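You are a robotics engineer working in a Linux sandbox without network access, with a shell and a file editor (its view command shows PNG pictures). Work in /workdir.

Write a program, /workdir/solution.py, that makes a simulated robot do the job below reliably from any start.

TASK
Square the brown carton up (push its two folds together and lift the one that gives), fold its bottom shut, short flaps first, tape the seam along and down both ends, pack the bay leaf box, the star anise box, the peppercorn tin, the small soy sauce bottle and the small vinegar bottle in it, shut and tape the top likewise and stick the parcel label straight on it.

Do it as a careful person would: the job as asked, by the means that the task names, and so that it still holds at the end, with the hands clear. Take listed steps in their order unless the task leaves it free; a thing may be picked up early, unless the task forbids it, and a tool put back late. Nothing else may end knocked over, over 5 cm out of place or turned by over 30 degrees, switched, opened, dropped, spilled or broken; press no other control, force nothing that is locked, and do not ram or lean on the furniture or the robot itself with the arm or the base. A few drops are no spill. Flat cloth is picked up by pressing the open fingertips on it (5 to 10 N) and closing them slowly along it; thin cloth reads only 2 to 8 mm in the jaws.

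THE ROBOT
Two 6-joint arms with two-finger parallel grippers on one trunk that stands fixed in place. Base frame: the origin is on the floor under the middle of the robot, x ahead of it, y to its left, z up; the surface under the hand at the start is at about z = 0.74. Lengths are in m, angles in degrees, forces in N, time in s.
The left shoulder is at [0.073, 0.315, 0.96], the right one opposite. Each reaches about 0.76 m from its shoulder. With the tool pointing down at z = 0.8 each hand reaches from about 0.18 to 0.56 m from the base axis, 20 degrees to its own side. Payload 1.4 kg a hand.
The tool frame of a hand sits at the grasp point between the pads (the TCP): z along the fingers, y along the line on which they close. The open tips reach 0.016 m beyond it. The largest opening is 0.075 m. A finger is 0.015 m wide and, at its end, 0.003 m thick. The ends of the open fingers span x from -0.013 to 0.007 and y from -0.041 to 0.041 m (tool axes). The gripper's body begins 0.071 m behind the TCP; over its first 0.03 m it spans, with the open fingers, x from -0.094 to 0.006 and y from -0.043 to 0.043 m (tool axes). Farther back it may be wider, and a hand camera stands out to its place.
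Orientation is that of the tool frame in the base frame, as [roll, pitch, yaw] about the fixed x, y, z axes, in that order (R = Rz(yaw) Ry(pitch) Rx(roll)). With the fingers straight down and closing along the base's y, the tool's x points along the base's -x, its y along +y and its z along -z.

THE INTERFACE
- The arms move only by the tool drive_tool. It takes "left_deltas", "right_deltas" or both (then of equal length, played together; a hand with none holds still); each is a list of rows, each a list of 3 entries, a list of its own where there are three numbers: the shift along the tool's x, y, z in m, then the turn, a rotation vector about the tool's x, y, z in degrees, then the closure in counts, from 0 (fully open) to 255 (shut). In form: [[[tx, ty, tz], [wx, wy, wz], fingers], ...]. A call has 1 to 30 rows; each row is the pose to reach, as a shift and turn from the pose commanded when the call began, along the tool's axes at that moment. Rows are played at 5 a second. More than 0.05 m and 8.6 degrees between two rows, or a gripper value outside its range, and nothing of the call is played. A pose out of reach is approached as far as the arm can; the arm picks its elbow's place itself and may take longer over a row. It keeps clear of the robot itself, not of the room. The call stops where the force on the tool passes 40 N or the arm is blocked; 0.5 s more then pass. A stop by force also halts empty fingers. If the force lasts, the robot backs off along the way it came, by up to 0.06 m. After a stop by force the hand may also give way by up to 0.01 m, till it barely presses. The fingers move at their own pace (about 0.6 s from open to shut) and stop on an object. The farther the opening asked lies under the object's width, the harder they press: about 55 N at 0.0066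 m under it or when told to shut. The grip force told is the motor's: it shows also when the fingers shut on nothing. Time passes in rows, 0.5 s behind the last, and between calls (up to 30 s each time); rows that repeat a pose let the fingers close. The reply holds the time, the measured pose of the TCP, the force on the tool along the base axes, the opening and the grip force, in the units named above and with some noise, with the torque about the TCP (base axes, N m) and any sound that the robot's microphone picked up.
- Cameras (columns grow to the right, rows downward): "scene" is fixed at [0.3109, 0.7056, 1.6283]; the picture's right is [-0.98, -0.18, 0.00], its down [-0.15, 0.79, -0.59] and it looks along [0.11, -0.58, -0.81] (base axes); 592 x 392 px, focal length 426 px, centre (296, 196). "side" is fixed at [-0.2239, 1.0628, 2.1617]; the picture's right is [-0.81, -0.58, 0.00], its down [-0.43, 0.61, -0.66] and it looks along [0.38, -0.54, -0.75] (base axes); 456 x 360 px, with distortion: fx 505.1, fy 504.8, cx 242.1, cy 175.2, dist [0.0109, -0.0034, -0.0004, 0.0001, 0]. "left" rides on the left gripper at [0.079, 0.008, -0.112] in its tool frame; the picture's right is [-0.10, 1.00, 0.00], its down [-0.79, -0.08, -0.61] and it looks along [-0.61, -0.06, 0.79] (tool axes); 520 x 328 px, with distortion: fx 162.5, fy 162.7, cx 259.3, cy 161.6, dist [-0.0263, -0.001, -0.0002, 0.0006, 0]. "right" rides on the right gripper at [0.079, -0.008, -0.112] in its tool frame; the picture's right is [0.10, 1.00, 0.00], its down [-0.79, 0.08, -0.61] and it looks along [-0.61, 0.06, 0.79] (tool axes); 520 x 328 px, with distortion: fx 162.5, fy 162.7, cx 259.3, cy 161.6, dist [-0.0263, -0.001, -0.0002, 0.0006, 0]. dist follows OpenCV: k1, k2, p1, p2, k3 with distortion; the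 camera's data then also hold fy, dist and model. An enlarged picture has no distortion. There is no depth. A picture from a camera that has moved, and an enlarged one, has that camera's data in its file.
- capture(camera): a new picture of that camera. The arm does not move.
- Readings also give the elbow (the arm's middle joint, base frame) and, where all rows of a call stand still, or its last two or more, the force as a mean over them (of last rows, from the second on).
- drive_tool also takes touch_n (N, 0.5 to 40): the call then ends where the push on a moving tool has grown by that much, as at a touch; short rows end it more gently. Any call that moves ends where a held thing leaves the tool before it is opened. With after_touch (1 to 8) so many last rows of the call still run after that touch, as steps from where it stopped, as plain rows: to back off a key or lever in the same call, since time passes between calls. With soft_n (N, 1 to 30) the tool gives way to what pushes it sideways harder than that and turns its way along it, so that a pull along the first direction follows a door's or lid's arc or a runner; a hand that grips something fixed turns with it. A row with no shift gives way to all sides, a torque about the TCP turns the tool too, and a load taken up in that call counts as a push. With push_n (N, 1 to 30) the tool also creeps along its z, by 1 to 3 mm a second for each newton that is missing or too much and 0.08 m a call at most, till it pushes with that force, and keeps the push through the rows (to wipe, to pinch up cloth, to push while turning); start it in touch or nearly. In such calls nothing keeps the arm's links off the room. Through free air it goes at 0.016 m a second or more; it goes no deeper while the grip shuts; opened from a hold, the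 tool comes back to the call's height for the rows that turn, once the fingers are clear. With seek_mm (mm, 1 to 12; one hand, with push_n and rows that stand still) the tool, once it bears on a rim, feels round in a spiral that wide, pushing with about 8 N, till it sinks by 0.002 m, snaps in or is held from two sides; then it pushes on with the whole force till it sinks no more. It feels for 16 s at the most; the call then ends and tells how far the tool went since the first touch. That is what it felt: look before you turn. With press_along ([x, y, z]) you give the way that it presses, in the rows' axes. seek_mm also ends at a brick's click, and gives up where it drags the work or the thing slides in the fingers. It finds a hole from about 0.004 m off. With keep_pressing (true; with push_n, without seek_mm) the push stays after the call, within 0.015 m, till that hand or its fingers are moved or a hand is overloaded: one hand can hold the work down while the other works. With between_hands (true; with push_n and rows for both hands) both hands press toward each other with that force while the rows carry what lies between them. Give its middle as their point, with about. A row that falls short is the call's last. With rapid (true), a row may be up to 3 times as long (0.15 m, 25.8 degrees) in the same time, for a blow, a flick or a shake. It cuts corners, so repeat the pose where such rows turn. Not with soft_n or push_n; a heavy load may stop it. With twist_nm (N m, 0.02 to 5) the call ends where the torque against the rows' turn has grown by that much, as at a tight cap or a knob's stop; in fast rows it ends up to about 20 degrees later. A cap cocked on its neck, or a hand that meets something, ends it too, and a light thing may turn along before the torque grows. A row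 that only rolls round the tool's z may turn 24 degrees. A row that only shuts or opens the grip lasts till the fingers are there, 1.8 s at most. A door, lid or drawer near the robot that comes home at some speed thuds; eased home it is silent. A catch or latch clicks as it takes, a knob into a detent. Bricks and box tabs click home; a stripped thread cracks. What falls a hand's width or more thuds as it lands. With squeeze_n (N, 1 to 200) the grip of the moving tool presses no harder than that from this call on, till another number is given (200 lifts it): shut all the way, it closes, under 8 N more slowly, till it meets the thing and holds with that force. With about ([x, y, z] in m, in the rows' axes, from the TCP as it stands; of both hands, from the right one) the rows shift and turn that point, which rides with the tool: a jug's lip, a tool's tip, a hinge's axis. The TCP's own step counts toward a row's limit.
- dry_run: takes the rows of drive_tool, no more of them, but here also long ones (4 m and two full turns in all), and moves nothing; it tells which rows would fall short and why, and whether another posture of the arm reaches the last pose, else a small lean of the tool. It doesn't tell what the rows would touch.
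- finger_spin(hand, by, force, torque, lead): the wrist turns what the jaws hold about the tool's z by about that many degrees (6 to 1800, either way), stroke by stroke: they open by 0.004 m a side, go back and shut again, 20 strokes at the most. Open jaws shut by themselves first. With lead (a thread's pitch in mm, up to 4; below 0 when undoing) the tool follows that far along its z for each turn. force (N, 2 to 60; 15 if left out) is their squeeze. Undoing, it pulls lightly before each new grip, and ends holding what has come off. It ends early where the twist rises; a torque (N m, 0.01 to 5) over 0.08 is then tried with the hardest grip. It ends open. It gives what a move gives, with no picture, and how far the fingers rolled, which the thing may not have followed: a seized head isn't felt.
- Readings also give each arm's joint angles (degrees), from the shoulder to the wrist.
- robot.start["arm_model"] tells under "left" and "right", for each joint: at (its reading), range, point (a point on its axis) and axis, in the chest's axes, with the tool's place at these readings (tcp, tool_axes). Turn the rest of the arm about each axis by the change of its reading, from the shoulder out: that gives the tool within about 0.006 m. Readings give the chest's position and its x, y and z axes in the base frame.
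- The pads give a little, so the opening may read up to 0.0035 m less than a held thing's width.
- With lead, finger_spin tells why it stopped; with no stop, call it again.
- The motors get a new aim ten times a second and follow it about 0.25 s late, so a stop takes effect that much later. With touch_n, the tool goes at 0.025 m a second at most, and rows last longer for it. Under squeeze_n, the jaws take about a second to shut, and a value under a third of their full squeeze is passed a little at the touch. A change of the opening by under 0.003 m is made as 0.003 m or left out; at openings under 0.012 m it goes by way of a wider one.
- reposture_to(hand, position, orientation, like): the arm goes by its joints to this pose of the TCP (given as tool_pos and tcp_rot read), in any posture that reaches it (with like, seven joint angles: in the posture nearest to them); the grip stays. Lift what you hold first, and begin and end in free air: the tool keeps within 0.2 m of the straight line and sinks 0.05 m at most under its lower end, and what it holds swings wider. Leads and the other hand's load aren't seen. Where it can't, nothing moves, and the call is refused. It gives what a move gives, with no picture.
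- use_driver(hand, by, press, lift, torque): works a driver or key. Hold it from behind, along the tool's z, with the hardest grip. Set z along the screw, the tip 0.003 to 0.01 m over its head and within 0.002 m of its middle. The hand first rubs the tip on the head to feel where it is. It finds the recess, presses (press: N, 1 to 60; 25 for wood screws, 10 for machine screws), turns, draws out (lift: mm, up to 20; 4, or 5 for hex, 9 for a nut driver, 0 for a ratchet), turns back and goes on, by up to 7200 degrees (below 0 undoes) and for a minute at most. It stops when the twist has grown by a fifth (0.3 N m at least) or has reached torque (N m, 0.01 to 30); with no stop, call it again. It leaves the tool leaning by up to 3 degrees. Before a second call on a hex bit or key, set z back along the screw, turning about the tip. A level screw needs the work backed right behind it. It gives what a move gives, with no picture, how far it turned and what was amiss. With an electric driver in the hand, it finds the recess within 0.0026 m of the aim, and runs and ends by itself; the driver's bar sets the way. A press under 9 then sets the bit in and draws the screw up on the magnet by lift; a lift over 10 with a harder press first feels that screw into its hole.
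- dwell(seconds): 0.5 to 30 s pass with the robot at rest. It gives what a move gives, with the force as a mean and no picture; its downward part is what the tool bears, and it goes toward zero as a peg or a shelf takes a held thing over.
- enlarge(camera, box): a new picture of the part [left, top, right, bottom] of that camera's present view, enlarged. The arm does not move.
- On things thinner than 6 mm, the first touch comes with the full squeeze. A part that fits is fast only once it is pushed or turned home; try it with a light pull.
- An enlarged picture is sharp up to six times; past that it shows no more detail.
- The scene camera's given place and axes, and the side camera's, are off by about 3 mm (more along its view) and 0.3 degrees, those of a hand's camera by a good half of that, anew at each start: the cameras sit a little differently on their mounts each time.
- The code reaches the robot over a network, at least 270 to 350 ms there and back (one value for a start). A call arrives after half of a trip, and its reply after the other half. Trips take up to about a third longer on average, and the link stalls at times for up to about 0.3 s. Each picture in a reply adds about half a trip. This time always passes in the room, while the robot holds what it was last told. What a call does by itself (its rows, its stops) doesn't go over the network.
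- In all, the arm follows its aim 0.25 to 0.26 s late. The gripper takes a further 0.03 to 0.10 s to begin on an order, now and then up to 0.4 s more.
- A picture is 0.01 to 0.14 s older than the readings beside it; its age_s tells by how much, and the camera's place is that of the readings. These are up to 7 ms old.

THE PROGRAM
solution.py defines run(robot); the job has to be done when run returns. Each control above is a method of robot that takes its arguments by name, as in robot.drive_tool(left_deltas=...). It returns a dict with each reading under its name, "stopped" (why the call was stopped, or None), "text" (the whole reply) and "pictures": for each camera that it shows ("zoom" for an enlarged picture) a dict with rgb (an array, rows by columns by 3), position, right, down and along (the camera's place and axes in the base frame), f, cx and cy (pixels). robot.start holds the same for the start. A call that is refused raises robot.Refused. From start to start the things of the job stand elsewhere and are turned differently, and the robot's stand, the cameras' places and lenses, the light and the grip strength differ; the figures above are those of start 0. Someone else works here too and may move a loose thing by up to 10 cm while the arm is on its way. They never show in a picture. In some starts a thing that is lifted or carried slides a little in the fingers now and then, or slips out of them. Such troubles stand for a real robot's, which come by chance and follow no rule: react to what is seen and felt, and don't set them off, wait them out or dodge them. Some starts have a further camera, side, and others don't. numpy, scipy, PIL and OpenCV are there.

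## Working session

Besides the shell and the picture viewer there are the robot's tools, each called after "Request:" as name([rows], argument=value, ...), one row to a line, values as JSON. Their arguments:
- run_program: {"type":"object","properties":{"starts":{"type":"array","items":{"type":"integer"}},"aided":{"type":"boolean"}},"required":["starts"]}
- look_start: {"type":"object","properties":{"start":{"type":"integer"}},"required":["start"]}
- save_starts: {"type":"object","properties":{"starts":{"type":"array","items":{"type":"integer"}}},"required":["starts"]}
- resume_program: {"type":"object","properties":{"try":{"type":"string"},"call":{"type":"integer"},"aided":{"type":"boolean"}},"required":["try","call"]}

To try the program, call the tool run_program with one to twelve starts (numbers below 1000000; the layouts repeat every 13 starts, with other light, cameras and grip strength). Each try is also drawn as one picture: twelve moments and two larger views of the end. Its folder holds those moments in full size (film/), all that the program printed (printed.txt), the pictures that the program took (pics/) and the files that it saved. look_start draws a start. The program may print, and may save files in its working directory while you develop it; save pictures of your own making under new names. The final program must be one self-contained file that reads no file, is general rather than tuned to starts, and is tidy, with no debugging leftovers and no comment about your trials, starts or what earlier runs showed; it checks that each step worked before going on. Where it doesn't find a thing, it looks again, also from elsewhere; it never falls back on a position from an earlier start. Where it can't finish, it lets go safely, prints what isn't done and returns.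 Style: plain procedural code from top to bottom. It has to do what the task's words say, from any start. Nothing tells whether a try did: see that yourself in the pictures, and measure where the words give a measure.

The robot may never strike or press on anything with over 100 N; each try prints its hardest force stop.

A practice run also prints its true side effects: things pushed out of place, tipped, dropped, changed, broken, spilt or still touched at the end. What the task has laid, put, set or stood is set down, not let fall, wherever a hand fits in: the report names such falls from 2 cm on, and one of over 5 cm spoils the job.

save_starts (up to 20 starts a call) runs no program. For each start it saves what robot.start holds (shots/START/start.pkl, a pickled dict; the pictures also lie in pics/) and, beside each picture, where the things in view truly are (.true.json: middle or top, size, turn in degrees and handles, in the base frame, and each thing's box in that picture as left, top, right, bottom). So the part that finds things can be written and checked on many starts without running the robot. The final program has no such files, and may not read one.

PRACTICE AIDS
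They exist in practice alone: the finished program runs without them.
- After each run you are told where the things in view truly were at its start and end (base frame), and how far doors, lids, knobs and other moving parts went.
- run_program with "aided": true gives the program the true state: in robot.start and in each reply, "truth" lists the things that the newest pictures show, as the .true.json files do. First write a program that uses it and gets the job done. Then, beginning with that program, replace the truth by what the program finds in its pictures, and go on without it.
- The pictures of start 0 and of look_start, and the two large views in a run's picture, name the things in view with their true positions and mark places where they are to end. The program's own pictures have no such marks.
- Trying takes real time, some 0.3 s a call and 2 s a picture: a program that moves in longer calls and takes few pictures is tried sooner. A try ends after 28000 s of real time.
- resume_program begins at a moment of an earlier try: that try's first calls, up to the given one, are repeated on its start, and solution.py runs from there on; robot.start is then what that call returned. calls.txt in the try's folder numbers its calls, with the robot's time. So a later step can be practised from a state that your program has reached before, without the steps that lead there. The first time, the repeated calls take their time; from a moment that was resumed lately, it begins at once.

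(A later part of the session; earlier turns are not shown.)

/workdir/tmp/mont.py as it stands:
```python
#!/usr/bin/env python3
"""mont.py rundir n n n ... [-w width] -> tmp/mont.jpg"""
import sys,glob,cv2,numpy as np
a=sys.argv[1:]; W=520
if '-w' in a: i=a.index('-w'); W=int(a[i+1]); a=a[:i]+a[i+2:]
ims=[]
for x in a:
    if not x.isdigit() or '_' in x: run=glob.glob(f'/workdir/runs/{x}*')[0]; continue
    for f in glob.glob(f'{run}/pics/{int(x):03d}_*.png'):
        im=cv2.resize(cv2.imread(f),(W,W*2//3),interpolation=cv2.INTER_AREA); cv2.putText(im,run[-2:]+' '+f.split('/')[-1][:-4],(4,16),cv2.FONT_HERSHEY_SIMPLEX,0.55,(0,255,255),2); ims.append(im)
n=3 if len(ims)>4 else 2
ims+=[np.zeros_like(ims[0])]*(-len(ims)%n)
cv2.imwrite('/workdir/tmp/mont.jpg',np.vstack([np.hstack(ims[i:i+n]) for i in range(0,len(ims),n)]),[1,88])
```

View /workdir/tmp/mont.jpg

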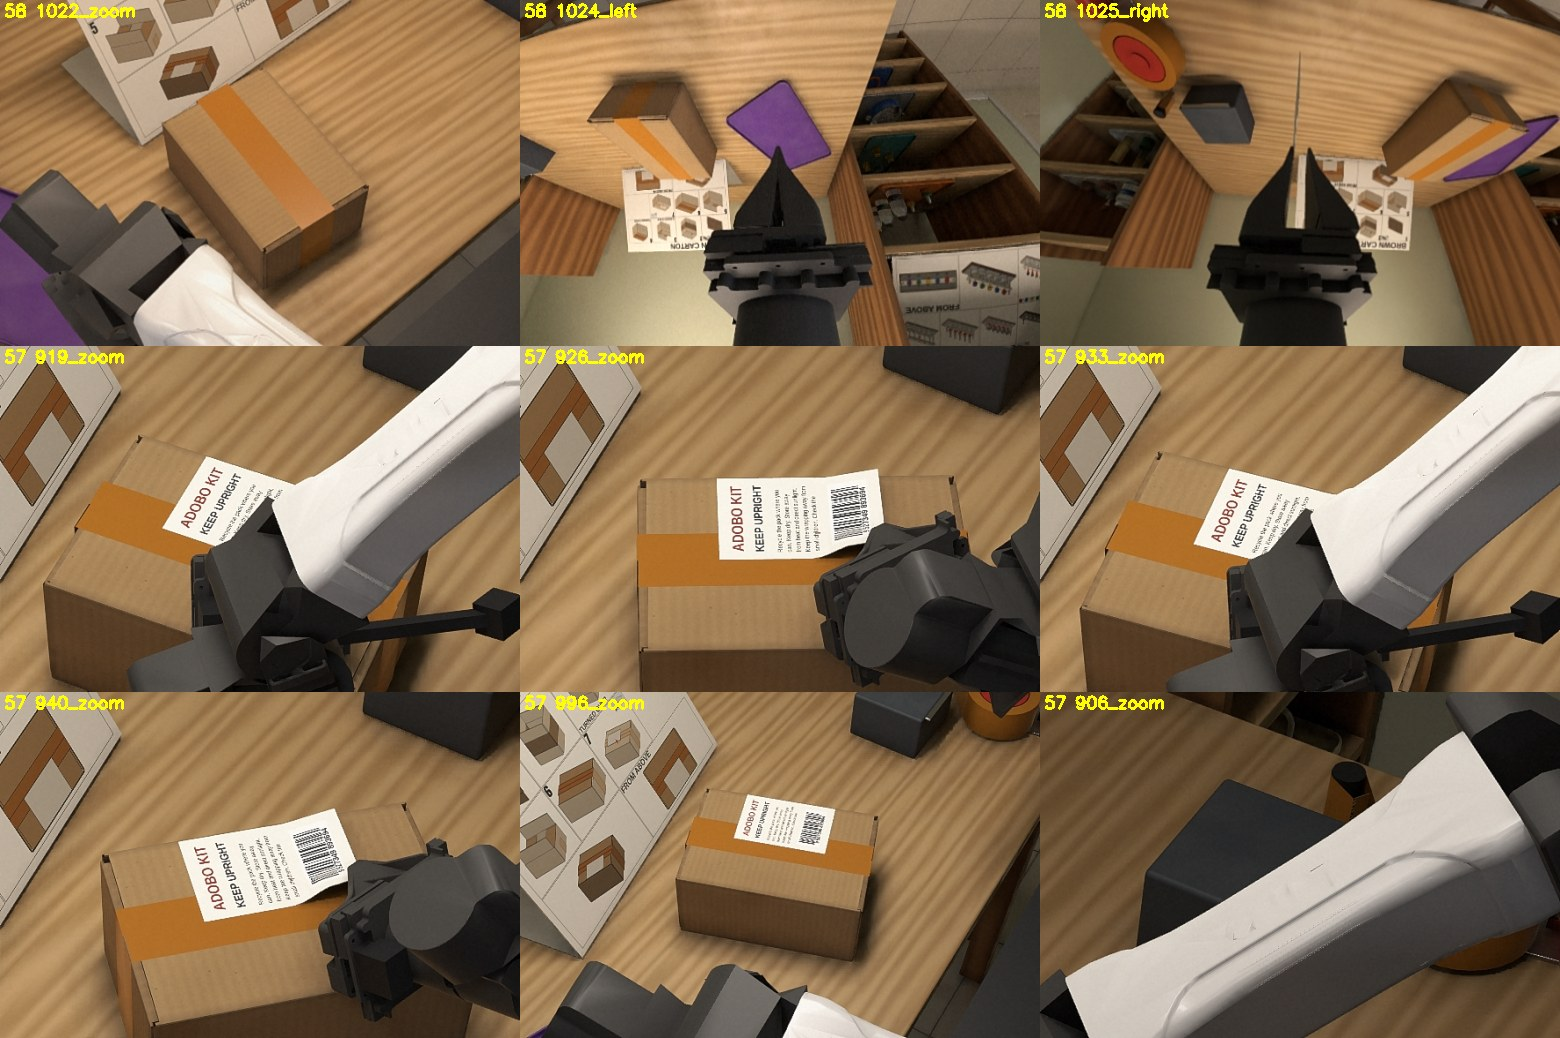

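```bash
cd /workdir; for s in 64 63; do ls runs/103_start$s/pics | grep png | sort -n | tail -42 | tr '\n' ' '; echo; done; sed -n 140,238p new/e_things.py
```

```text
896_right.png 897_zoom.png 900_zoom.png 901_zoom.png 902_right.png 910_zoom.png 911_zoom.png 912_zoom.png 913_zoom.png 914_left.png 915_right.png 924_zoom.png 925_zoom.png 926_left.png 927_right.png 932_zoom.png 933_zoom.png 934_left.png 935_right.png 940_zoom.png 941_zoom.png 942_left.png 943_right.png 948_zoom.png 949_zoom.png 950_left.png 951_right.png 1005_zoom.png 1006_zoom.png 1007_left.png 1008_right.png 1009_zoom.png 1010_zoom.png 1011_left.png 1012_right.png 1013_zoom.png 1016_zoom.png 1017_zoom.png 1018_right.png 1029_zoom.png 1030_zoom.png 1031_right.png 
723_left.png 724_right.png 745_zoom.png 746_left.png 747_right.png 771_zoom.png 772_left.png 773_right.png 774_zoom.png 775_left.png 776_right.png 780_zoom.png 781_left.png 782_right.png 802_zoom.png 803_left.png 804_right.png 805_zoom.png 808_zoom.png 809_right.png 817_zoom.png 818_right.png 819_zoom.png 820_left.png 821_right.png 830_zoom.png 831_left.png 832_right.png 837_zoom.png 838_left.png 839_right.png 890_zoom.png 891_left.png 892_right.png 893_zoom.png 894_left.png 895_right.png 896_zoom.png 899_zoom.png 900_right.png 912_zoom.png 913_right.png 
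def best_of(score, guess, spread, rounds=7, n=150):
    """Improves a guess of some numbers by trying many near it; returns them with their score."""
    dice, guess, cover = np.random.default_rng(0), np.array(guess, float), np.diag(np.square(spread))
    for _ in range(rounds):
        tries = dice.multivariate_normal(guess, cover, n)
        tries[0] = guess
        good = tries[np.argsort(-score(tries))[:n // 8]]
        guess, cover = good.mean(0), 0.25 * cover + np.cov(good.T)
    return guess, score(guess[None])[0]


def flat_poses(numbers, z):
    return pose(np.column_stack([numbers[:, :2], np.full(len(numbers), z)]), rot(UP, numbers[:, 2]))


def lattice(low, high, step, yaws):
    return np.stack(np.meshgrid(np.arange(low[0], high[0], step), np.arange(low[1], high[1], step), yaws), -1).reshape(-1, 3)


def peaks(numbers, scores, count, gap):
    """The best few of many poses that are not beside one another."""
    picks, scores = [], scores.copy()
    for _ in range(count):
        picks.append(numbers[scores.argmax()])
        scores[np.linalg.norm((numbers - picks[-1])[:, :3] * [1, 1, 0.0008], axis=1) < gap] = -9
    return picks


def find(pictures, probes, z, low, high, yaws, step=0.012, rest=np.eye(4)):
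    """The pose (x, y and yaw within bounds) at which a thing best fits the pictures, and how well it fits the best of them."""
    few, numbers = probes[np.random.default_rng(0).choice(len(probes), 100, p=probes[:, 6] / probes[:, 6].sum())], lattice(low, high, step, yaws)
    few[:, 6] = 1
    views = best_views(pictures, flat_poses(numbers[::37], z)[:, :3, 3], 8)
    parts = np.array_split(flat_poses(numbers, z) @ rest, 1 + len(numbers) // 4000)
    rough = sum(share ** 0.5 * np.concatenate([colour_match(picture, few, T) for T in parts]) for picture, share in views)
    results = []
    for start in peaks(numbers, rough, 4, 2 * step):
        views = best_views(pictures, apply(flat_poses(start[None], z)[0] @ rest, few[:, :3]), 5)

        def score(tries):
            return sum(share * colour_match(picture, probes[::1 + len(probes) // 400], flat_poses(tries, z) @ rest) for picture, share in views)

        results.append(best_of(score, start, [0.6 * step, 0.6 * step, 8 if len(yaws) > 1 else 0.01]))
    D["pooled"] = np.sort([result[1] for result in results])[::-1].round(2)  #dbg
    numbers = max(results, key=lambda result: result[1])[0]
    T = flat_poses(numbers[None], z) @ rest
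    return T[0], max(colour_match(picture, probes, T)[0] for picture in pictures)


# ---------------------------------------------------------------- the table and the flat carton, seen from above

CELL, CORNER = 0.002, np.array([0.1, -0.9])
CELLS = CORNER + CELL * np.stack(np.meshgrid(np.arange(340), np.arange(720), indexing="ij"), -1)


def from_above(pictures, z, values):
    """The mean, over the pictures that see each cell of a level, of values(picture, the cells' pixels, which of them are seen); and its weight."""
    places, total, weights = np.dstack([CELLS, np.full(CELLS.shape[:2], z)]), 0, 0
    for picture in pictures:
        uv, distance = project(picture, places)
        seen = (sample(picture["sight"], uv, cv2.INTER_NEAREST) > distance + 0.01).astype(np.float32)
        weight = seen * np.minimum(picture["f"] * (picture["T"][2, 3] - z) / distance ** 2 / 600, 1) ** 2
        total, weights = total + weight * values(picture, uv, seen), weights + weight
    return (total / (weights + 0.01)).astype(np.float32), weights


def table_edges(pictures):
    """The x of the table's near edge and the y of its right edge."""
    bare = from_above(pictures, TABLE, lambda picture, uv, seen: hue_at(picture, uv, COLOURS.index("table")))[0]
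    x, y = CELLS[:, 0, 0], CELLS[0, :, 1]
    near = x[np.cumsum(np.percentile(bare[:, np.abs(y) < 0.45], 60, axis=1) - 0.3).argmin()]
    return near, y[np.cumsum(np.percentile(bare[(x > near + 0.02) & (x < near + 0.45)], 85, axis=0) - 0.3).argmin()]


def dark_lines(picture, uv, seen):
    light = seen * np.log(sample(picture["rgb"][..., 0].astype(np.float32), uv) + 8)
    wide, narrow = (cv2.GaussianBlur(light, (0, 0), size) / (cv2.GaussianBlur(seen, (0, 0), size) + 1e-4) for size in (4, 0.8))
    return np.clip(wide - narrow, -0.15, 0.15)


def find_flat(pictures, low, high):
    """The flat carton by its outline, creases and slots: a frame under the middle of its lower long wall, and how clearly it shows."""
    lines = from_above(pictures, TABLE + 0.008, dark_lines)[0]
    dark, busy = np.clip(lines / 0.03, -1, 1), np.minimum(cv2.blur(np.abs(lines), (5, 5)) / 0.02, 1)
    lengthwise = np.vstack([np.linspace([x, 0.1, 0], [x, -0.25, 0], 14) for x in (-0.126, -0.0505, 0.0505, 0.126)])
    crosswise = np.vstack([np.linspace([-0.12, y, 0], [0.12, y, 0], 12) for y in (0.11, -0.038, -0.042, -0.26)])
    plain = np.array([[x, y, 0] for x in (-0.09, -0.02, 0.02, 0.09) for y in (0.08, 0.035, -0.01, -0.07, -0.12, -0.17, -0.22)])

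    def score(tries):
        T = flat_poses(tries, 0)
        return sum(weight * sample(image, ((T[:, None, :2, 3] + P @ T[:, :2, :3].transpose(0, 2, 1) - CORNER) / CELL)[..., ::-1]).mean(1)
                   for weight, image, P in ((0.55, dark, lengthwise), (0.55, dark, crosswise), (-0.4, busy, plain)))

    tries = lattice(low, high, 0.004, np.arange(-24, 25, 2))
    starts = peaks(tries, np.concatenate([score(part) for part in np.array_split(tries, 30)]), 3, 0.03)
    _, (_, second), (numbers, best) = sorted((best_of(score, start, [0.003, 0.003, 1.5]) for start in starts), key=lambda result: result[1])
    return flat_poses(numbers[None], TABLE)[0], best + 2 * (best - second)
```

```bash
cd /workdir; tmp/mont.py 103_start64 924 932 940 948 1009 949 103_start63 830 837 893
```

```text
(no output)
```

View /workdir/tmp/mont.jpg

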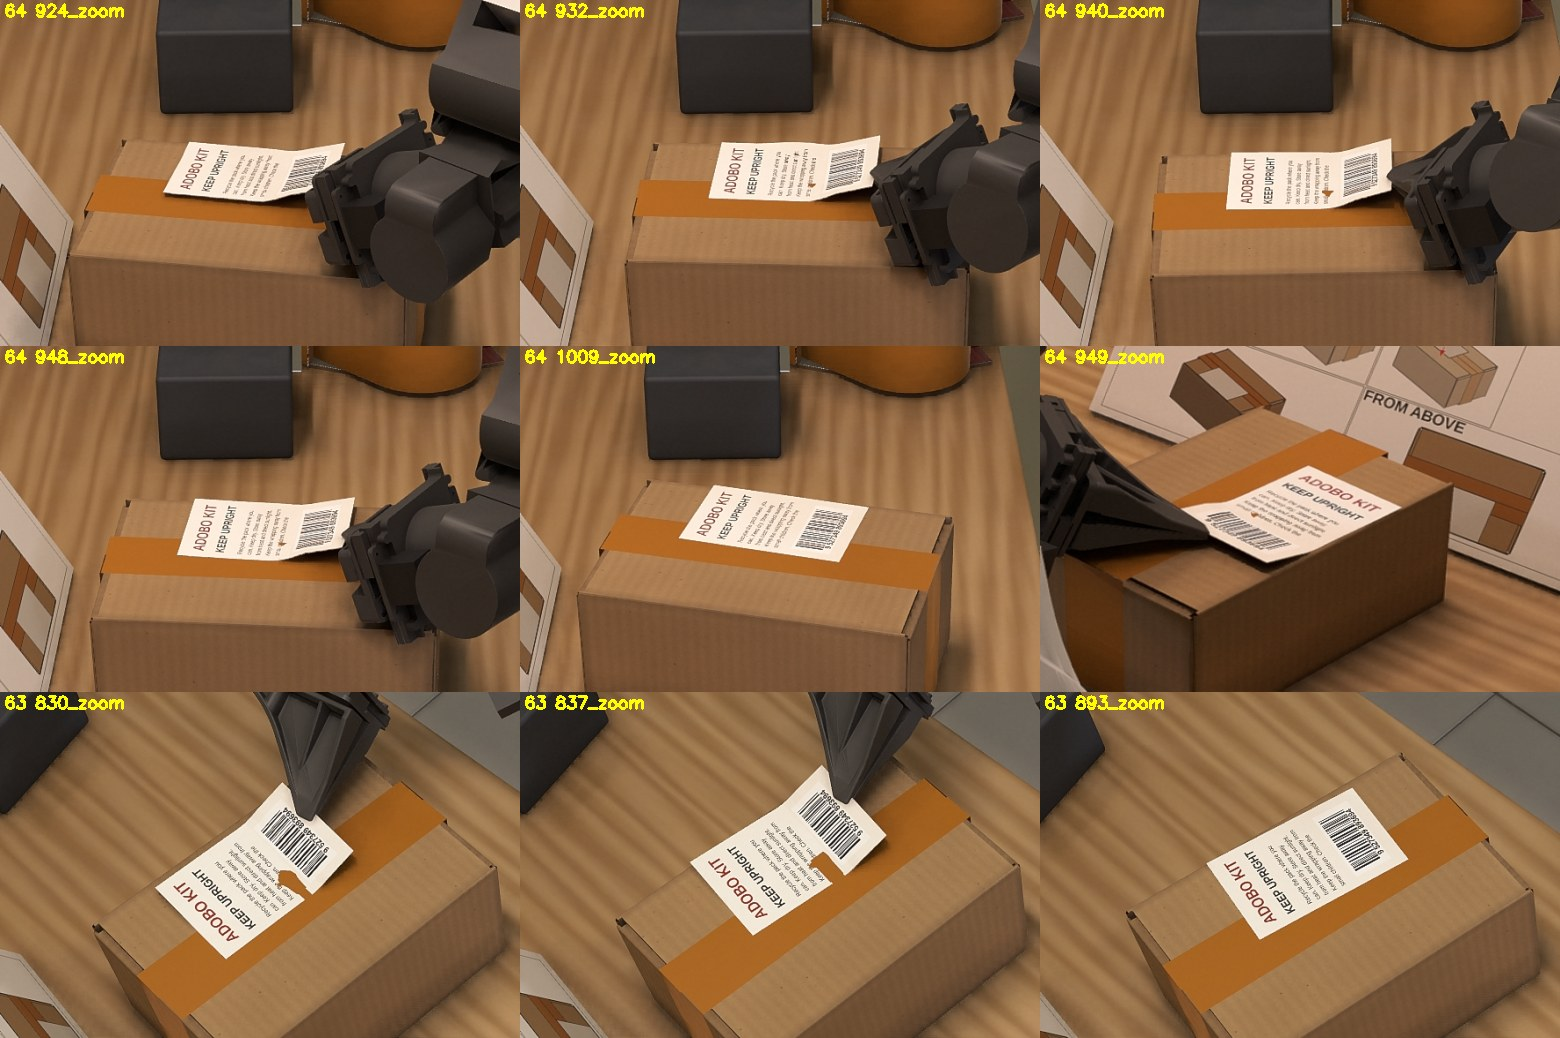

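```bash
cd /workdir; cat new/m_pack.py; awk '/CHECK 6/{f=1} f' runs/103_start55/log.txt | cut -c1-200 | tail -42
```

```text
# ---------------------------------------------------------------- packing

PAD, FLOOR = np.array([-0.004, 0.0, 0.006]), CARD - HALF[2]
HOLDS = {"bay leaf box": (0.022, 0.048, 14), "star anise box": (0.029, 0.045, 14), "peppercorn tin": (0.044, 0.05, 20),
         "small soy sauce bottle": (0.078, 0.025, 25), "small vinegar bottle": (0.078, 0.025, 25)}


def good_grip(name, lean, along=0.0, tilt=0.0):
    """The tool's pose in the frame of one of the goods, closing across it and leaning toward its -y."""
    return tip_at([0, along, HOLDS[name][0] - GOODS[name]["size"][2] / 2], rot(Y, tilt) @ leaning(-90, lean), PAD)


def slots():
    """For each of the goods its pose in the carton as it is let go, and the grip that gets it there.

    All keep out of the left end, which the short flap there swings through."""
    def by_reach(*names):
        return sorted(names, key=lambda name: np.linalg.norm((S["things"][name][:3, 3] - ARM["left"]["point"][0])[:2]) if name in S["things"] else 0)

    (lower, upper), (near, far), places = by_reach(*list(GOODS)[:2]), by_reach(*list(GOODS)[3:]), {}
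    for name, x, y, z, tilt, lean in (("peppercorn tin", -0.04, -0.072, 0, 17, 43), (near, 0.025, 0.016, -CARD, -4, -7), (lower, 0.031, None, 0, -14, 40),
                                      (far, -0.03, 0.008, -CARD, 6, -4), (upper, 0.029, None, GOODS[lower]["size"][2], -12, 40)):
        size = GOODS[name]["size"]
        middle = y or max(-0.067, size[1] / 2 + 0.009 - HALF[1])
        P = pose([x, middle, FLOOR + z + size[0] / 2 * sin(abs(tilt))], rot(Y, tilt)) @ pose(size[2] / 2 * UP)
        places[name] = P, good_grip(name, lean, 0 if y else -0.067 - middle)
    return places


def entry(P, grip):
    """Poses of the tool from over the flaps down to a slot; a steep hand leans more while it is high up, where the wrist would be at its end."""
    T, rise = P @ grip, ON_FLAPS + 0.025 - P[2, 3] + np.linalg.norm(grip[:3, 3]) / 2 + 0.02
    more = max(0, 24 + math.degrees(math.asin(grip[1, 2])))
    return [tip_at(apply(T, PAD) + height * UP, rot(X, -more * ramp(height, 0.07, rise)) @ T[:3, :3], PAD) for height in (rise, 0.75 * rise, 0.5 * rise, 0.25 * rise, 0.012, 0.003, 0)]


def good_balls(name):
    x, y, z = GOODS[name]["size"] / 2
    return np.array([[0, b * (y - x), c * max(z - x, 0), 1.15 * x] for b in (-1, 1) for c in (-1, 1)])


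def ways_to_take(name, grips):
    """The frames that one of the goods can be given where it stands, each with each of the grips, and the room that the hand has for them."""
    T = S["things"][name]
    frames = np.repeat(T @ pose(NONE, rot(UP, np.arange(0.0, 360, 10 if GOODS[name]["round"] else 180))), len(grips), 0)
    grips = np.tile(grips, (len(frames) // len(grips), 1, 1))
    blocks = room(name, "tray")
    score = np.min([ease("left", moved(frames @ grips, above * UP), blocks, (), HOLDS[name][1] + 0.02) for above in (0, 0.04, 0.09)], 0)
    return frames, grips, np.minimum(score, 20 * (0.38 - np.abs((frames @ grips)[:, 2, 1])))


def any_grips(name):
    grips = np.array([good_grip(name, lean, along, tilt) for lean in range(-10, 56, 5) for along in ([0] if GOODS[name]["round"] else (-0.012, 0, 0.012)) for tilt in (0, -14, 14)])
    return grips, 1.2 * np.abs(grips[:, 2, 1])


def take_good(name, grips, flaws):
    """Grips one of the goods with the best of some grips and lifts it."""
    (_, wide, squeeze), higher = HOLDS[name], 0.0
    for _ in range(6):
        frames, options, score = ways_to_take(name, grips)
        k = (np.minimum(score, 0.75) + 0.1 * score - np.resize(flaws, len(score))).argmax()
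        log("  take", name, "score", score[k].round(2), "tool", (frames[k] @ options[k])[:3, 2])  #dbg
        if score[k] < -0.3:
            raise Trouble(f"the {name} is out of reach")
        spin = inv(S["things"][name]) @ frames[k]
        travel("left", moved(frames[k] @ options[k], 0.085 * UP), room(), WIDE)
        if not look_again(name, ["left"]):
            continue
        P = S["things"][name] = S["things"][name] @ spin
        T = P @ pose(higher * UP) @ options[k]
        S["opening"]["left"] = min(wide + 0.024, WIDE)
        go("left", moved(T, 0.035 * UP), step=0.015)
        settle("left", moved(T, 0.035 * UP))
        go("left", moved(told("left"), -0.035 * UP), step=0.01)
        settle("left", T, 3)
        jaws("left", 0.0, squeeze_n=squeeze)
        log("  took", width("left"), mm(tip_of("left") - apply(T, TIP)))  #dbg
        if -0.005 < width("left") - wide < (0.0035 if "bottle" in name else 0.008):
            hold("left", name, options[k], good_balls(name))
            return go("left", moved(T, 0.01 * UP), moved(T, 0.1 * UP), step=0.02)
        higher += 0.004 * np.sign(width("left") - wide)
        jaws("left", min(wide + 0.024, WIDE))
        go("left", moved(T, 0.09 * UP), step=0.02)
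        S["things"][name] = P @ inv(spin)
    raise Trouble(f"the {name} could not be gripped")


def put_good(way):
    """Takes what the left hand holds down a way of tool poses, lets it go and comes back."""
    name = S["held"]["left"]["name"]
    for T in way[:1] + way[:-1]:
        miss = servo({"left": effort(T)}, 0.015)["left"]
        if np.abs(miss).max() > 0.005: log("  down", mm(T[2, 3] - way[-1][2, 3]), mm(miss), width("left"))  #dbg
    miss = servo({"left": effort(way[-1], -1.5 * UP, free=UP)})["left"]
    log("  put", mm(miss), width("left"))  #dbg
    if miss[2] > 0.016:
        raise Trouble(f"the {name} does not go down to its place")
    jaws("left", width("left") + 0.01)
    empty("left")
    for T in way[-3::-1]:
        servo({"left": effort(T)}, 0.02)


def stand_good(P):
    """Stands what the left hand holds at P, on the table or the tray."""
    name, grip = S["held"]["left"]["name"], S["held"]["left"]["grip"]
    way = [moved(P @ grip, height * UP) for height in (0.09, 0.04, 0.012, 0.003, 0)]
    travel("left", way[0], room())
    put_good(way)
    S["things"][name] = pose(P[:3, 3]) if GOODS[name]["round"] and P[2, 2] > 0.9 else P


def staging_place(name, grips):
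    """A free place on the table where one of the goods can be both put down and taken with these grips."""
    size, blocks = GOODS[name]["size"], room()
    P = flat_poses(lattice((S["edges"][0] + 0.06, -0.1), (0.58, 0.68), 0.025, np.arange(0, 360, 15)), TABLE + size[2] / 2)
    score = (gaps(P[:, :3, 3], blocks[1:]) - size[1] / 2) / 0.04
    for grip, above in itertools.product(grips, (0, 0.1)):
        P, score = P[score > 0.3], score[score > 0.3]
        score = np.minimum(score, ease("left", moved(P @ grip, above * UP), blocks, (), WIDE))
    return P[score.argmax()]


def pack_good(name, P, grip):
    if ways_to_take(name, grip[None])[2].max() < 0.45:
        take_good(name, *any_grips(name))
        stand_good(staging_place(name, [S["held"]["left"]["grip"], grip]))
        log("  staging", mm(S["things"][name][:2, 3]))  #dbg
    take_good(name, grip[None], [0])
    for _ in range(4):
        travel("left", S["things"]["carton"] @ entry(P, grip)[0], room())
        if find_carton(["left"]):
            break
    put_good([S["things"]["carton"] @ T for T in entry(P, grip)])
    shot(name, "left"); log("  in", name, mm(apply(inv(true_carton()), D["recent"][name]["centre"] + D["shift"]) - P[:3, 3]) if name in D["recent"] else "", truth_line())  #dbg


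def next_good(places):
    """Of the goods still to be packed, the one that is freest to take; the upper box waits for the lower."""
    lowest_box = min(GOODS, key=lambda name: places[name][0][2, 3] if name in places and not GOODS[name]["round"] else 9)
    ready = [name for name in places if GOODS[name]["round"] or name == lowest_box]
    scores = [max(min(ways_to_take(name, places[name][1][None])[2].max(), 0.7), min(ways_to_take(name, any_grips(name)[0])[2].max(), 0.7) - 0.25) for name in ready]
    return ready[np.argmax(scores)]


def pack():
    rest("right")
    places = S["slots"]
    while any(name in S["things"] for name in GOODS):
        name = next_good({name: place for name, place in places.items() if name in S["things"]})
        pack_good(name, *places[name])
    rest("left")


def packing_place():
    """Where the open carton can be packed without being in the way of the goods, and both its short flaps can be gripped."""
    places, blocks = S.setdefault("slots", slots()), room("carton", *GOODS)
    takes = [frames @ grips for name in places if name in S["things"] for frames, grips, _ in [ways_to_take(name, np.array([good_grip(name, lean) for lean in (10, 25, 40)]))]]

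    def further(B):
        return min([ease("left", T, blocks + [block(B, [-ON_SIDE, -END, -0.1], [ON_SIDE, END, ON_FLAPS])], (), WIDE, spare=0.03).max() for T in takes] + [between_arms(B)])

    needs = [("left", entry(P, grip)[k], HOLDS[name][1] + 0.01, None) for name, (P, grip) in places.items() for k in (-1, 2, 0)]
    return best_place(needs + SLIDING_NEEDS, ON_BOTTOM, np.arange(10, 81, 10), further)[0]
put [-1 1 -1] 0.044
in star anise box [0 5 -5]
take bay leaf box score 0.52 tool [0.557 0.32 -0.766]
seen bay leaf box [0.615 0.534 0.76 ] 118 0.72 miss [3 7] 0 [0.65 0.65 0.38 0.22]
took 0.047 [1 0 2]
carton [340 101] moved [-1 0] 0 0.24/0.57/248 miss [2 -3] -0
put [-3 1 -2] 0.047
in bay leaf box [0 9 -5]
take small vinegar bottle score 1.0 tool [0.664 -0.242 -0.707]
seen small vinegar bottle [0.519 0.573 0.784] 0 0.72 miss [3 2] -118 [0.68 0.68 0.68 0.68]
took 0.0255 [3 1 3]
put [0 1 1] 0.0255
staging [280 400]
take small vinegar bottle score 0.87 tool [-0.042 0.115 -0.993]
seen small vinegar bottle [0.275 0.405 0.78 ] 0 0.71 miss [-1 1] -94 [0.6 0.6 0.15 0.14]
took 0.0255 [-1 1 -1]
carton [339 102] moved [0 1] 0 0.26/0.62/367 miss [2 -2] -0
put [0 0 -1] 0.0255
in small vinegar bottle [3 -1 1]
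take small soy sauce bottle score 1.0 tool [0.77 0.28 -0.574]
seen small soy sauce bottle [0.562 0.736 0.784] 0 0.6 miss [-47 116] -118 [0.58 0.58 0.57 0.57]
take small soy sauce bottle score 0.86 tool [0.628 0.526 -0.574]
seen small soy sauce bottle [0.619 0.623 0.78 ] 0 0.58 miss [10 3] -118 [0.39 0.37 0.3 0.3 ]
take small soy sauce bottle score 0.97 tool [0.709 0.409 -0.574]
seen small soy sauce bottle [0.615 0.624 0.784] 0 0.67 miss [6 4] -118 [0.56 0.33 0.32 0.31]
took 0.0253 [1 0 2]
said 1207.4 stopped in row 7 (left hand): the held thing left the tool; the commanded pose is now the measured one
FAILED the arm stopped in row 7 (left hand): the held thing left the tool; the commanded pose is now the measured one [' File "solution.py", line 2235, in pack_good', ' ~~~~~~~~~^^^^^^^^^^^^^^^^^^^^^^
last: ['left_joint angles: [-30.8, 47.5, 0.0, 67.7, 9.8, 88.8, 1.4]', 'right_joint angles: [-7.5, -22.4, 0.0, 118.3, 65.1, 88.0, -9.9]', "left joints allow a turn about the tool's z of: [120.0, -110.0
carton [340 102] moved [0 0] 0 0.26/0.74/415 miss [2 -3] 1
take small soy sauce bottle score 1.0 tool [0.71 0.408 -0.574]
seen small soy sauce bottle [0.609 0.62 0.784] 0 0.67 miss [6 4] -114 [0.36 0.22 0.18 0.16]
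take small soy sauce bottle score 1.0 tool [0.77 0.28 -0.574]
seen small soy sauce bottle [0.564 0.737 0.784] 0 0.61 miss [-39 121] -114 [0.48 0.36 0.34 0.32]
take small soy sauce bottle score 0.84 tool [0.628 0.526 -0.574]
seen small soy sauce bottle [0.614 0.619 0.78 ] 0 0.58 miss [11 3] -114 [0.51 0.33 0.09 0.09]
take small soy sauce bottle score 1.0 tool [0.709 0.41 -0.574]
seen small soy sauce bottle [0.611 0.62 0.784] 0 0.67 miss [8 4] -114 [0.42 0.41 0.07 0.07]
took 0.0253 [1 1 1]
said 1254.3 stopped in row 6 (left hand): the held thing left the tool; the commanded pose is now the measured one
FAILED the arm stopped in row 6 (left hand): the held thing left the tool; the commanded pose is now the measured one [' File "solution.py", line 2235, in pack_good', ' ~~~~~~~~~^^^^^^^^^^^^^^^^^^^^^^
last: ['left_joint angles: [-30.7, 46.1, 0.0, 70.5, 8.5, 89.0, 1.6]', 'right_joint angles: [-7.5, -22.4, 0.0, 118.3, 65.1, 88.0, -10.0]', "left joints allow a turn about the tool's z of: [120.0, -110.
```

```bash
cd /workdir; ls runs/103_start55/pics | grep png | sort -n | tail -24 | tr '\n' ' '; grep -h "take \(small\|pepper\|bay\|star\)" runs/10[23]*/log.txt | awk '{print $2,$3,$(NF)}' | sort | uniq -c | sort -k2,3 -k4 | awk '{printf "%s %s %s:%s; ", $2,$3,$4,$1}'; tail -5 runs/103_start55/calls.txt
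```

```text
595_left.png 602_zoom.png 603_left.png 604_right.png 619_left.png 621_zoom.png 622_left.png 624_zoom.png 625_left.png 627_zoom.png 628_left.png 635_zoom.png 644_zoom.png 645_left.png 646_right.png 648_zoom.png 649_left.png 651_zoom.png 652_left.png 654_zoom.png 655_left.png 657_zoom.png 658_left.png 665_zoom.png bay leaf -0.766]:11; bay leaf -0.985]:1; peppercorn tin -0.731]:13; small soy -0.574]:11; small soy -0.643]:2; small soy -0.993]:3; small soy -0.998]:7; small vinegar -0.643]:2; small vinegar -0.707]:2; small vinegar -0.993]:10; small vinegar -0.998]:3; star anise -0.766]:13; star anise -0.966]:1; star anise ]:1; 611 1247.3 s drive_tool
612 1249.0 s drive_tool
613 1251.5 s drive_tool
614 1254.3 s drive_tool
615 1254.7 s enlarge
```

```bash
cd /workdir; tmp/mont.py 103_start55 621 622 627 628 635 658 -w 620
```

```text
(no output)
```

View /workdir/tmp/mont.jpg

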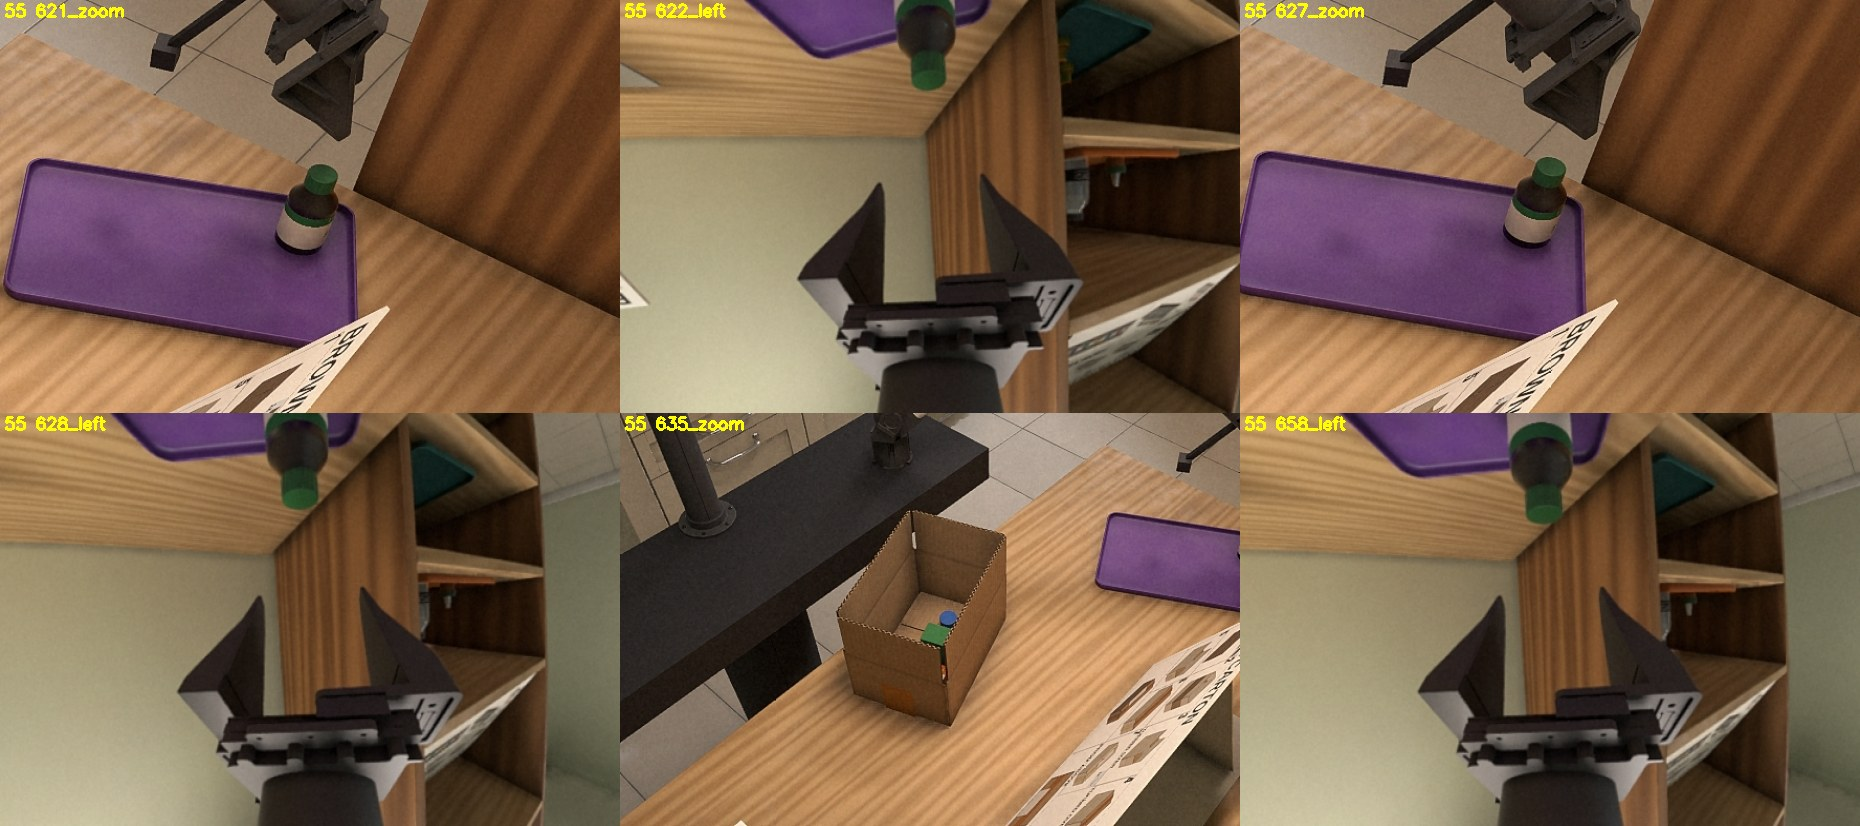

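```bash
cd /workdir; cat new/i_open.py; awk '/CHECK 1/{f=1} f' runs/103_start52/log.txt | cut -c1-170 | tail -22; grep -h "seen carton" runs/10[23]*/log.txt | awk '{printf "%s ", $(NF-4)}'
```

```text
# ---------------------------------------------------------------- squaring the carton up and standing it up

FOLD_AXES = {"left": aim([0.25, -0.25, -1], [0, 1, -0.25]), "right": aim([0.3, 0.65, -1], [0, 1, 0.65])}
OUTSIDE = {"left": 0.132, "right": -0.287}


def beside_fold(hand, y, z):
    return S["things"]["carton"] @ tip_at([S["on fold"], y, z], FOLD_AXES[hand])


def room_at_folds(shift, x):
    """The room that the hands have at the folds, at x along them, if the flat carton is shifted to the right."""
    C, blocks = S["things"]["carton"], room("carton")[1:]
    return min(0.7, *[ease(hand, C @ tip_at([x, y - shift, 0], FOLD_AXES[hand])[None], blocks, spare=0.03, touch=0)[0] for hand, y in OUTSIDE.items()])


def draw_aside(shift):
    """Presses the right fingertips on the flat carton and draws it to the right."""
    S["on fold"] = 0.0
    travel("right", beside_fold("right", -0.19, 0.045), room(), 0.0)
    if look_again("carton"):
        C = S["things"]["carton"]
        for y, z, force in [(0, 0.02, 0), (0, 0.006, 3)] + [(y, 0.006, 6) for y in np.linspace(0, shift, 5)] + [(shift, 0.045, 0)]:
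            miss = servo({"right": effort(beside_fold("right", -0.19 - y, z), -force * (UP + 0.4 * (y > 0) * C[:3, 1]), free=UP * (force > 0))})
            log("  draw", mm(y), force, mm(miss["right"]))  #dbg
        S["things"]["carton"] = C @ pose(-shift * Y)
        look_again("carton")


def come_to_folds():
    """Takes the shut fingertips to just over the table beside both folds; the carton is first drawn off things that stand too near."""
    options = list(itertools.product(np.arange(0, 0.11, 0.01), (-0.02, 0.0, 0.02, 0.035, -0.035)))
    for _ in range(6):
        shift, S["on fold"] = max(options, key=lambda option: room_at_folds(*option) - option[0] - 0.35 * (option[0] > 0))
        log("  folds", shift, S["on fold"], round(room_at_folds(shift, S["on fold"]), 2))  #dbg
        if shift:
            draw_aside(shift)
            continue
        for hand in ("right", "left"):
            travel(hand, beside_fold(hand, OUTSIDE[hand], 0.045), room(), 0.0)
        if look_again("carton"):
            return
    raise Trouble("the hands do not get to the carton's folds")


def feel_table():
    """Rests the fingertips on the table beside both folds, and puts the arms' measure right by it; returns how high the tips read."""
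    come_to_folds()
    for z in (-0.012, -0.022, -0.032):
        together({hand: [beside_fold(hand, OUTSIDE[hand], z)] for hand in HANDS}, 0.008)
        if all(tip_of(hand)[2] > TABLE + z + 0.008 for hand in HANDS):
            break
    together({hand: [beside_fold(hand, OUTSIDE[hand], tip_of(hand)[2] - TABLE - 0.006)] for hand in HANDS}, 0.008)
    log("  touched", z, *[mm(tip_height(here(hand)) - TABLE) for hand in HANDS])  #dbg
    solve_flaws(*S["survey"], [(hand, read_pose(hand), TABLE) for hand in HANDS])
    S["told"] = {hand: truly(hand, S["sent"][hand]) for hand in HANDS}
    pictures = [dict(picture, T=camera_pose(picture)) for picture in S["last seen in"]]
    S["things"]["carton"] = search("carton", pictures, S["things"]["carton"][:3, 3], 0.02)[0]
    return {hand: tip_of(hand)[2] - TABLE for hand in HANDS}


def keep_heights(heights, shifts=dict.fromkeys(HANDS, NONE), tries=1):
    """Shifts the hands and brings their fingertips to these heights above the table."""
    for _ in range(tries):
        misses = {hand: TABLE + heights[hand] - tip_of(hand)[2] for hand in HANDS}
        if tries > 1 and max(map(abs, misses.values())) < 0.0005:
            break
        together({hand: [moved(told(hand), shifts[hand] + misses[hand] * UP)] for hand in HANDS}, 0.005)


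def fold_arc(R, angle):
    """The right tool, which met the flat carton's fold at R, where that fold is when the walls have opened by an angle."""
    C = S["things"]["carton"]
    shift = 0.15 * (1 - cos(angle)) * C[:3, 1] + (0.15 * sin(angle) - 0.017 * angle / 90) * UP
    return pose(R[:3, 3] + shift, rot(C[:3, 0], 0.3 * min(angle, 70)) @ R[:3, :3])


def break_fold(ground, height, force):
    """Pushes the folds together, the right one at a height, and lifts that one; tells how it went and where both tools met the folds."""
    across, heights = S["things"]["carton"][:3, 1], {"left": ground["left"] - 0.0005, "right": ground["right"] + height}
    together({"left": [beside_fold("left", 0.128, heights["left"])], "right": [beside_fold("right", -0.28, heights["right"])]}, 0.008)
    keep_heights(heights, tries=6)
    for _ in range(4):
        keep_heights(heights, {"left": -0.006 * across, "right": 0.008 * across})
    keep_heights(heights, tries=5)
    L, R = here("left"), here("right")

    def span():
        return np.linalg.norm(tip_of("left") - tip_of("right"))

    def squeeze(angle, push):
        together({"left": [pushing("left", L, -0.85 * push * across - 2 * UP)], "right": [pushing("right", fold_arc(R, angle), push * (across - 0.05 * UP))]}, 0.008)
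        log("  squeeze", angle, push, mm(tip_of("right") - apply(R, TIP)), mm(tip_of("left") - apply(L, TIP)), "span", mm(span()), truth_line())  #dbg

    log("  at folds", *[mm(apply(inv(S["things"]["carton"]), tip_of(hand))) for hand in HANDS], "want", mm(heights["right"]), "span", mm(span()))  #dbg
    squeeze(0, 7)
    flat = span()
    outcome = "over" if flat < 0.354 else None
    for angle, push in ((7, 12), (10, force), (22, 0.8 * force), (34, 8)):
        if outcome is None:
            squeeze(angle, push)
            outcome = "over" if flat - span() > 0.01 + angle / 2000 else None
    if outcome is None and flat - span() > 0.0065:
        return "open", L, R
    R = moved(R, 0.02 * UP * (outcome == "over"))
    together({"left": [pushing("left", L, -4 * across - 2 * UP)], "right": [pushing("right", R, 3 * across)]}, 0.008)
    together({"left": [L, beside_fold("left", OUTSIDE["left"], 0.02)], "right": [R, beside_fold("right", OUTSIDE["right"], 0.025)]}, 0.008)
    return outcome, L, R


def lean_over(L, R):
    """Opens the walls on and leans them far over the other way, until their creases keep them square.

    The left hand leans out of their way, off the table, where it would stick; the carton slides to the right as far as that hand needs room."""
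    C = S["things"]["carton"]
    ahead, across = C[:3, 0], C[:3, 1]
    way_back = 0.003 * np.arange(11)[:, None] * (across + 1.5 * UP)

    def left(slide, lean, up=0.008):
        return tip_at(apply(L, TIP) - slide * across + up * UP, rot(ahead, -lean) @ L[:3, :3])

    def right(slide, angle):
        return moved(fold_arc(R, angle), -slide * across), max(3, 8 - angle / 20) * rot(ahead, -24) @ across

    blocks = room("carton")[1:]
    slide = max(np.arange(0, 0.13, 0.01), key=lambda s: min(0.7, *ease("left", moved(left(s, 40, 0), way_back), blocks, spare=0.04, touch=0)) - s)
    play({"right": [pushing("right", *right(0, angle)) for angle in np.linspace(37, 56, 7)]})
    steps = [(s, 0) for s in np.linspace(0, slide, math.ceil(slide / 0.025) + 1)] + [(slide, lean) for lean in (13, 27, 40)]
    for s, lean in steps:
        S["trim"]["right"] = NONE
        miss = servo({"left": effort(left(s, lean), -4 * across), "right": effort(*right(s, 56))})
        log("  slide", mm(s), lean, mm(miss["left"]), mm(miss["right"]), truth_line())  #dbg
    servo({"left": effort(left(slide, 40, 0), -4 * across - 3 * UP)})
    play({"right": [pushing("right", *right(slide, angle)) for angle in np.linspace(59, 122, 20)]})
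    log("  over", mm(slide), mm(tip_of("right") - apply(right(slide, 122)[0], TIP)), mm(tip_of("left") - apply(left(slide, 40, 0), TIP)), truth_line("over"))  #dbg
    S["things"]["carton"] = tipped((tip_of("left") - S["on fold"] * ahead - 0.113 * across)[:2], yaw_of(C), 0)
    S["upper"], S["lower"] = dict(OPEN), dict(OPEN)
    for _ in range(4):
        wait(30)
    play({"right": [moved(here("right"), s * (0.08 * UP - 0.1 * across)) for s in np.linspace(0, 1, 12)], "left": list(moved(here("left"), way_back))})


def square_up():
    if not S["upper"]:
        ground, height, force = feel_table(), 0.0085, 18
        for _ in range(12):
            outcome, L, R = break_fold(ground, height, force)
            if outcome == "open":
                break
            height, force = (height - 0.0014, force) if outcome == "over" else (height + 0.0009, 21)
            look_again("carton")
        else:
            raise Trouble("the carton does not open")
        lean_over(L, R)
    find_carton()
    log("  square", truth_line("square"))  #dbg
    if abs(S["shear"]) > 22:
        raise Trouble("the carton does not stay square")


def long_flap_grips(names, slants, deep):
    """Ways to pinch the open carton's long flaps with the hand clear of the other flaps, as arguments for flap_grip."""
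    own = hand_balls(0.045)
    options = itertools.product(names, [0], np.arange(-0.06, 0.07, 0.02), slants, (1, -1), [deep])
    return [option for option in options if (gaps(apply(flap_grip(*option), own[:, :3]), carton_blocks(pose(), OPEN, SHUT, option[:1])) - own[:, 3]).min() > 0.02]


def room_for(B, grips, blocks):
    """The room that each hand has for each of some grips on the carton at B."""
    return np.array([np.minimum(*[ease(hand, T, blocks, (), 0.045) for T in (B @ grips, backed(B @ grips, 0.06))]) for hand in HANDS])


def landings(height, grips):
    """Places from which the standing carton can be slid on, and the room that the hands have there for some grips."""
    W, score, _ = good_places(SLIDING_NEEDS, height, np.arange(-15, 46, 15), 0.04)
    score = np.minimum(score, [between_arms(T) for T in W])
    W = W[score > min(0.7, score.max() - 0.1)]
    return W, np.array([room_for(T, grips, room("carton")) for T in W])


def best_tipping(B, first, W, there, flaws, way_of):
    """The room, the hand, the grip's number and the landing for tipping the carton up from B; way_of gives the tool's poses for a landing and a grip."""
    score, blocks, choices = np.minimum(there, first), room("carton"), []
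    flaws = flaws + 0.4 * np.linalg.norm(W[:, :2, 3] - B[:2, 3], axis=1)[:, None, None]
    for w, h, k in zip(*np.unravel_index(np.argsort(flaws - np.minimum(score, 0.8), None)[:60:3], score.shape)):
        least = min(score[w, h, k], ease(HANDS[h], way_of(W[w], k), blocks).min())
        choices.append((min(least, 0.8) - flaws[w, 0, k], least, HANDS[h], k, W[w]))
    return max(choices, key=lambda choice: choice[0])[1:]


def hooking(B, W, option, tilt, tips):
    """Poses of a tool that comes at the lying carton's highest flap with a tilt, lifts it until the two are in line, and tips the carton up to W."""
    yaw, path = math.degrees(math.atan2(-B[1, 2], -B[0, 2])), []
    for tip in tips:
        pivot, share = B[:2, 3] - B[:2, 2] * (ON_FLAPS * (1 - cos(tip)) + ON_SIDE * sin(tip)), ramp(tip, tilt, 90)
        share = share * share * (3 - 2 * share)
        carton = tipped(pivot + share * (W[:2, 3] - pivot), yaw + share * (yaw_of(W) - yaw), tip, 0.012 * min(1, 5 * share))
        path.append(carton @ flap_grip(*option, max(tilt - tip, 0)))


def stand_up():
    """Hooks the lying carton's highest flap and stands the carton on the flaps of its other end."""
    options = [(option, tilt) for option in long_flap_grips(["far"], range(-60, 61, 15), 0.014) for tilt in (20, 30, 40)]
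    flaws = np.array([tilt / 150 + 2 * abs(option[2]) + abs(option[3]) / 400 for option, tilt in options])
    W, there = landings(ON_FLAPS, np.array([flap_grip(*option) for option, _ in options]))
    for _ in range(5):
        B = S["things"]["carton"]
        first = room_for(B, np.array([flap_grip(*option, tilt) for option, tilt in options]), room("far"))
        score, hand, k, landing = best_tipping(B, first, W, there, flaws, lambda T, k: hooking(B, T, *options[k], (30, 45, 60, 75, 90)))
        option, tilt = options[k]
        log("  stand-up", hand, np.round(option[2:], 2), tilt, mm(landing[:2, 3]), round(yaw_of(landing)), round(score, 2))  #dbg
        rest(OTHER[hand])
        travel(hand, backed(B @ flap_grip(*option, tilt), 0.06), room(), 0.05)
        if find_carton():
            break
    B = S["things"]["carton"]
    settle(hand, backed(B @ flap_grip(*option, tilt), 0.06))
    go(hand, told(hand) @ pose([0, 0, 0.06]), step=0.012)
    log("  at flap", mm(tip_of(hand) - apply(B @ flap_grip(*option, tilt), TIP)), truth_line("at flap"))  #dbg
    for tip in range(10, tilt + 1, 10):
        S["opening"][hand] = 0.012 + 0.04 * sin(tilt - tip) / cos(tilt - tip)
        go(hand, *hooking(B, landing, option, tilt, (tip - 5, tip)), step=0.012)
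    jaws(hand, 0.0, squeeze_n=20)
    log("  hooked", width(hand), truth_line("hooked"))  #dbg
    if not 0.0015 < width(hand) < 0.006:
        raise Trouble("the carton's flap was missed")
    expect(landing, OPEN, OPEN)
    play({hand: list(hooking(B, landing, option, tilt, np.linspace(tilt, 90, 22)[1:]))})
    go(hand, moved(told(hand), -0.014 * UP), step=0.004)
    let_flaps_go([hand], 0.03)
    log("  stood", truth_line("stood"))  #dbg


def stand_on_flaps():
    if not stands():
        stand_up()
        find_carton()
    if not stands():
        raise Trouble("the carton has fallen back")


CHECK 1 lay the tape gun ready t=127.5 cpu=43 05:55 281MB
folds 0.0 -0.02 0.7
seen carton [0.415 0.034 0.74 ] -1 0.36 miss [-4 -13] 0
seen carton [0.415 0.034 0.74 ] -1 0.35 miss [-4 -13] 0
seen carton [0.616 0.032 0.74 ] -4 0.2 miss [197 -15] -3
FAILED the carton is not to be seen [' ground, height, force = feel_table(), 0.0085, 18', ' File "solution.py", line 1440, in feel_table', ' ~~~~~~~~~~~~~^^', ' if look_a
last: ['left_joint angles: [4.9, 42.0, 0.0, 99.0, 37.2, 32.7, 41.7]', 'right_joint angles: [29.0, 36.3, 0.0, 82.0, 54.7, 56.1, -92.6]', "right joints allow a turn about t
folds 0.0 -0.02 0.7
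seen carton [0.415 0.034 0.74 ] -1 0.34 miss [-4 -13] -0
seen carton [0.415 0.034 0.74 ] -1 0.31 miss [-4 -13] 0
seen carton [0.618 0.055 0.74 ] -3 0.29 miss [199 8] -2
FAILED the carton is not to be seen [' ground, height, force = feel_table(), 0.0085, 18', ' File "solution.py", line 1440, in feel_table', ' ~~~~~~~~~~~~~^^', ' if look_a
last: ['left_joint angles: [4.9, 42.3, 0.0, 98.4, 37.6, 32.8, 41.5]', 'right_joint angles: [29.0, 36.7, 0.0, 81.0, 55.6, 56.1, -92.6]', "right joints allow a turn about t
1.23 0.17 0.15 0.46 0.19 0.17 0.55 0.21 0.15 0.52 0.14 0.16 0.63 1.08 0.62 0.36 0.55 0.44 0.57 0.85 1.34 1.17 2.25 1.04 1.28 1.6 1.35 2.0 1.32 1.38 1.56 1.27 1.0 1.87 1.38 1.35 2.64 1.67 1.32 1.13 1.98 1.51 1.37 2.58 1.5 1.73 1.32 1.95 0.65 0.36 0.35 0.2 0.34 0.31 0.29 0.87 0.45 1.02 1.72 1.32 1.88 1.43 1.26 1.43 1.44 1.33 2.08 1.45 1.22 0.51 0.97 1.06 0.9 1.65 1.04 1.69 0.85 0.14 0.18 0.49 1.12 0.41 1.34 0.9 0.55 0.2 0.15 0.96 1.56 1.85 1.5 2.17 0.96 0.43 0.76 
```

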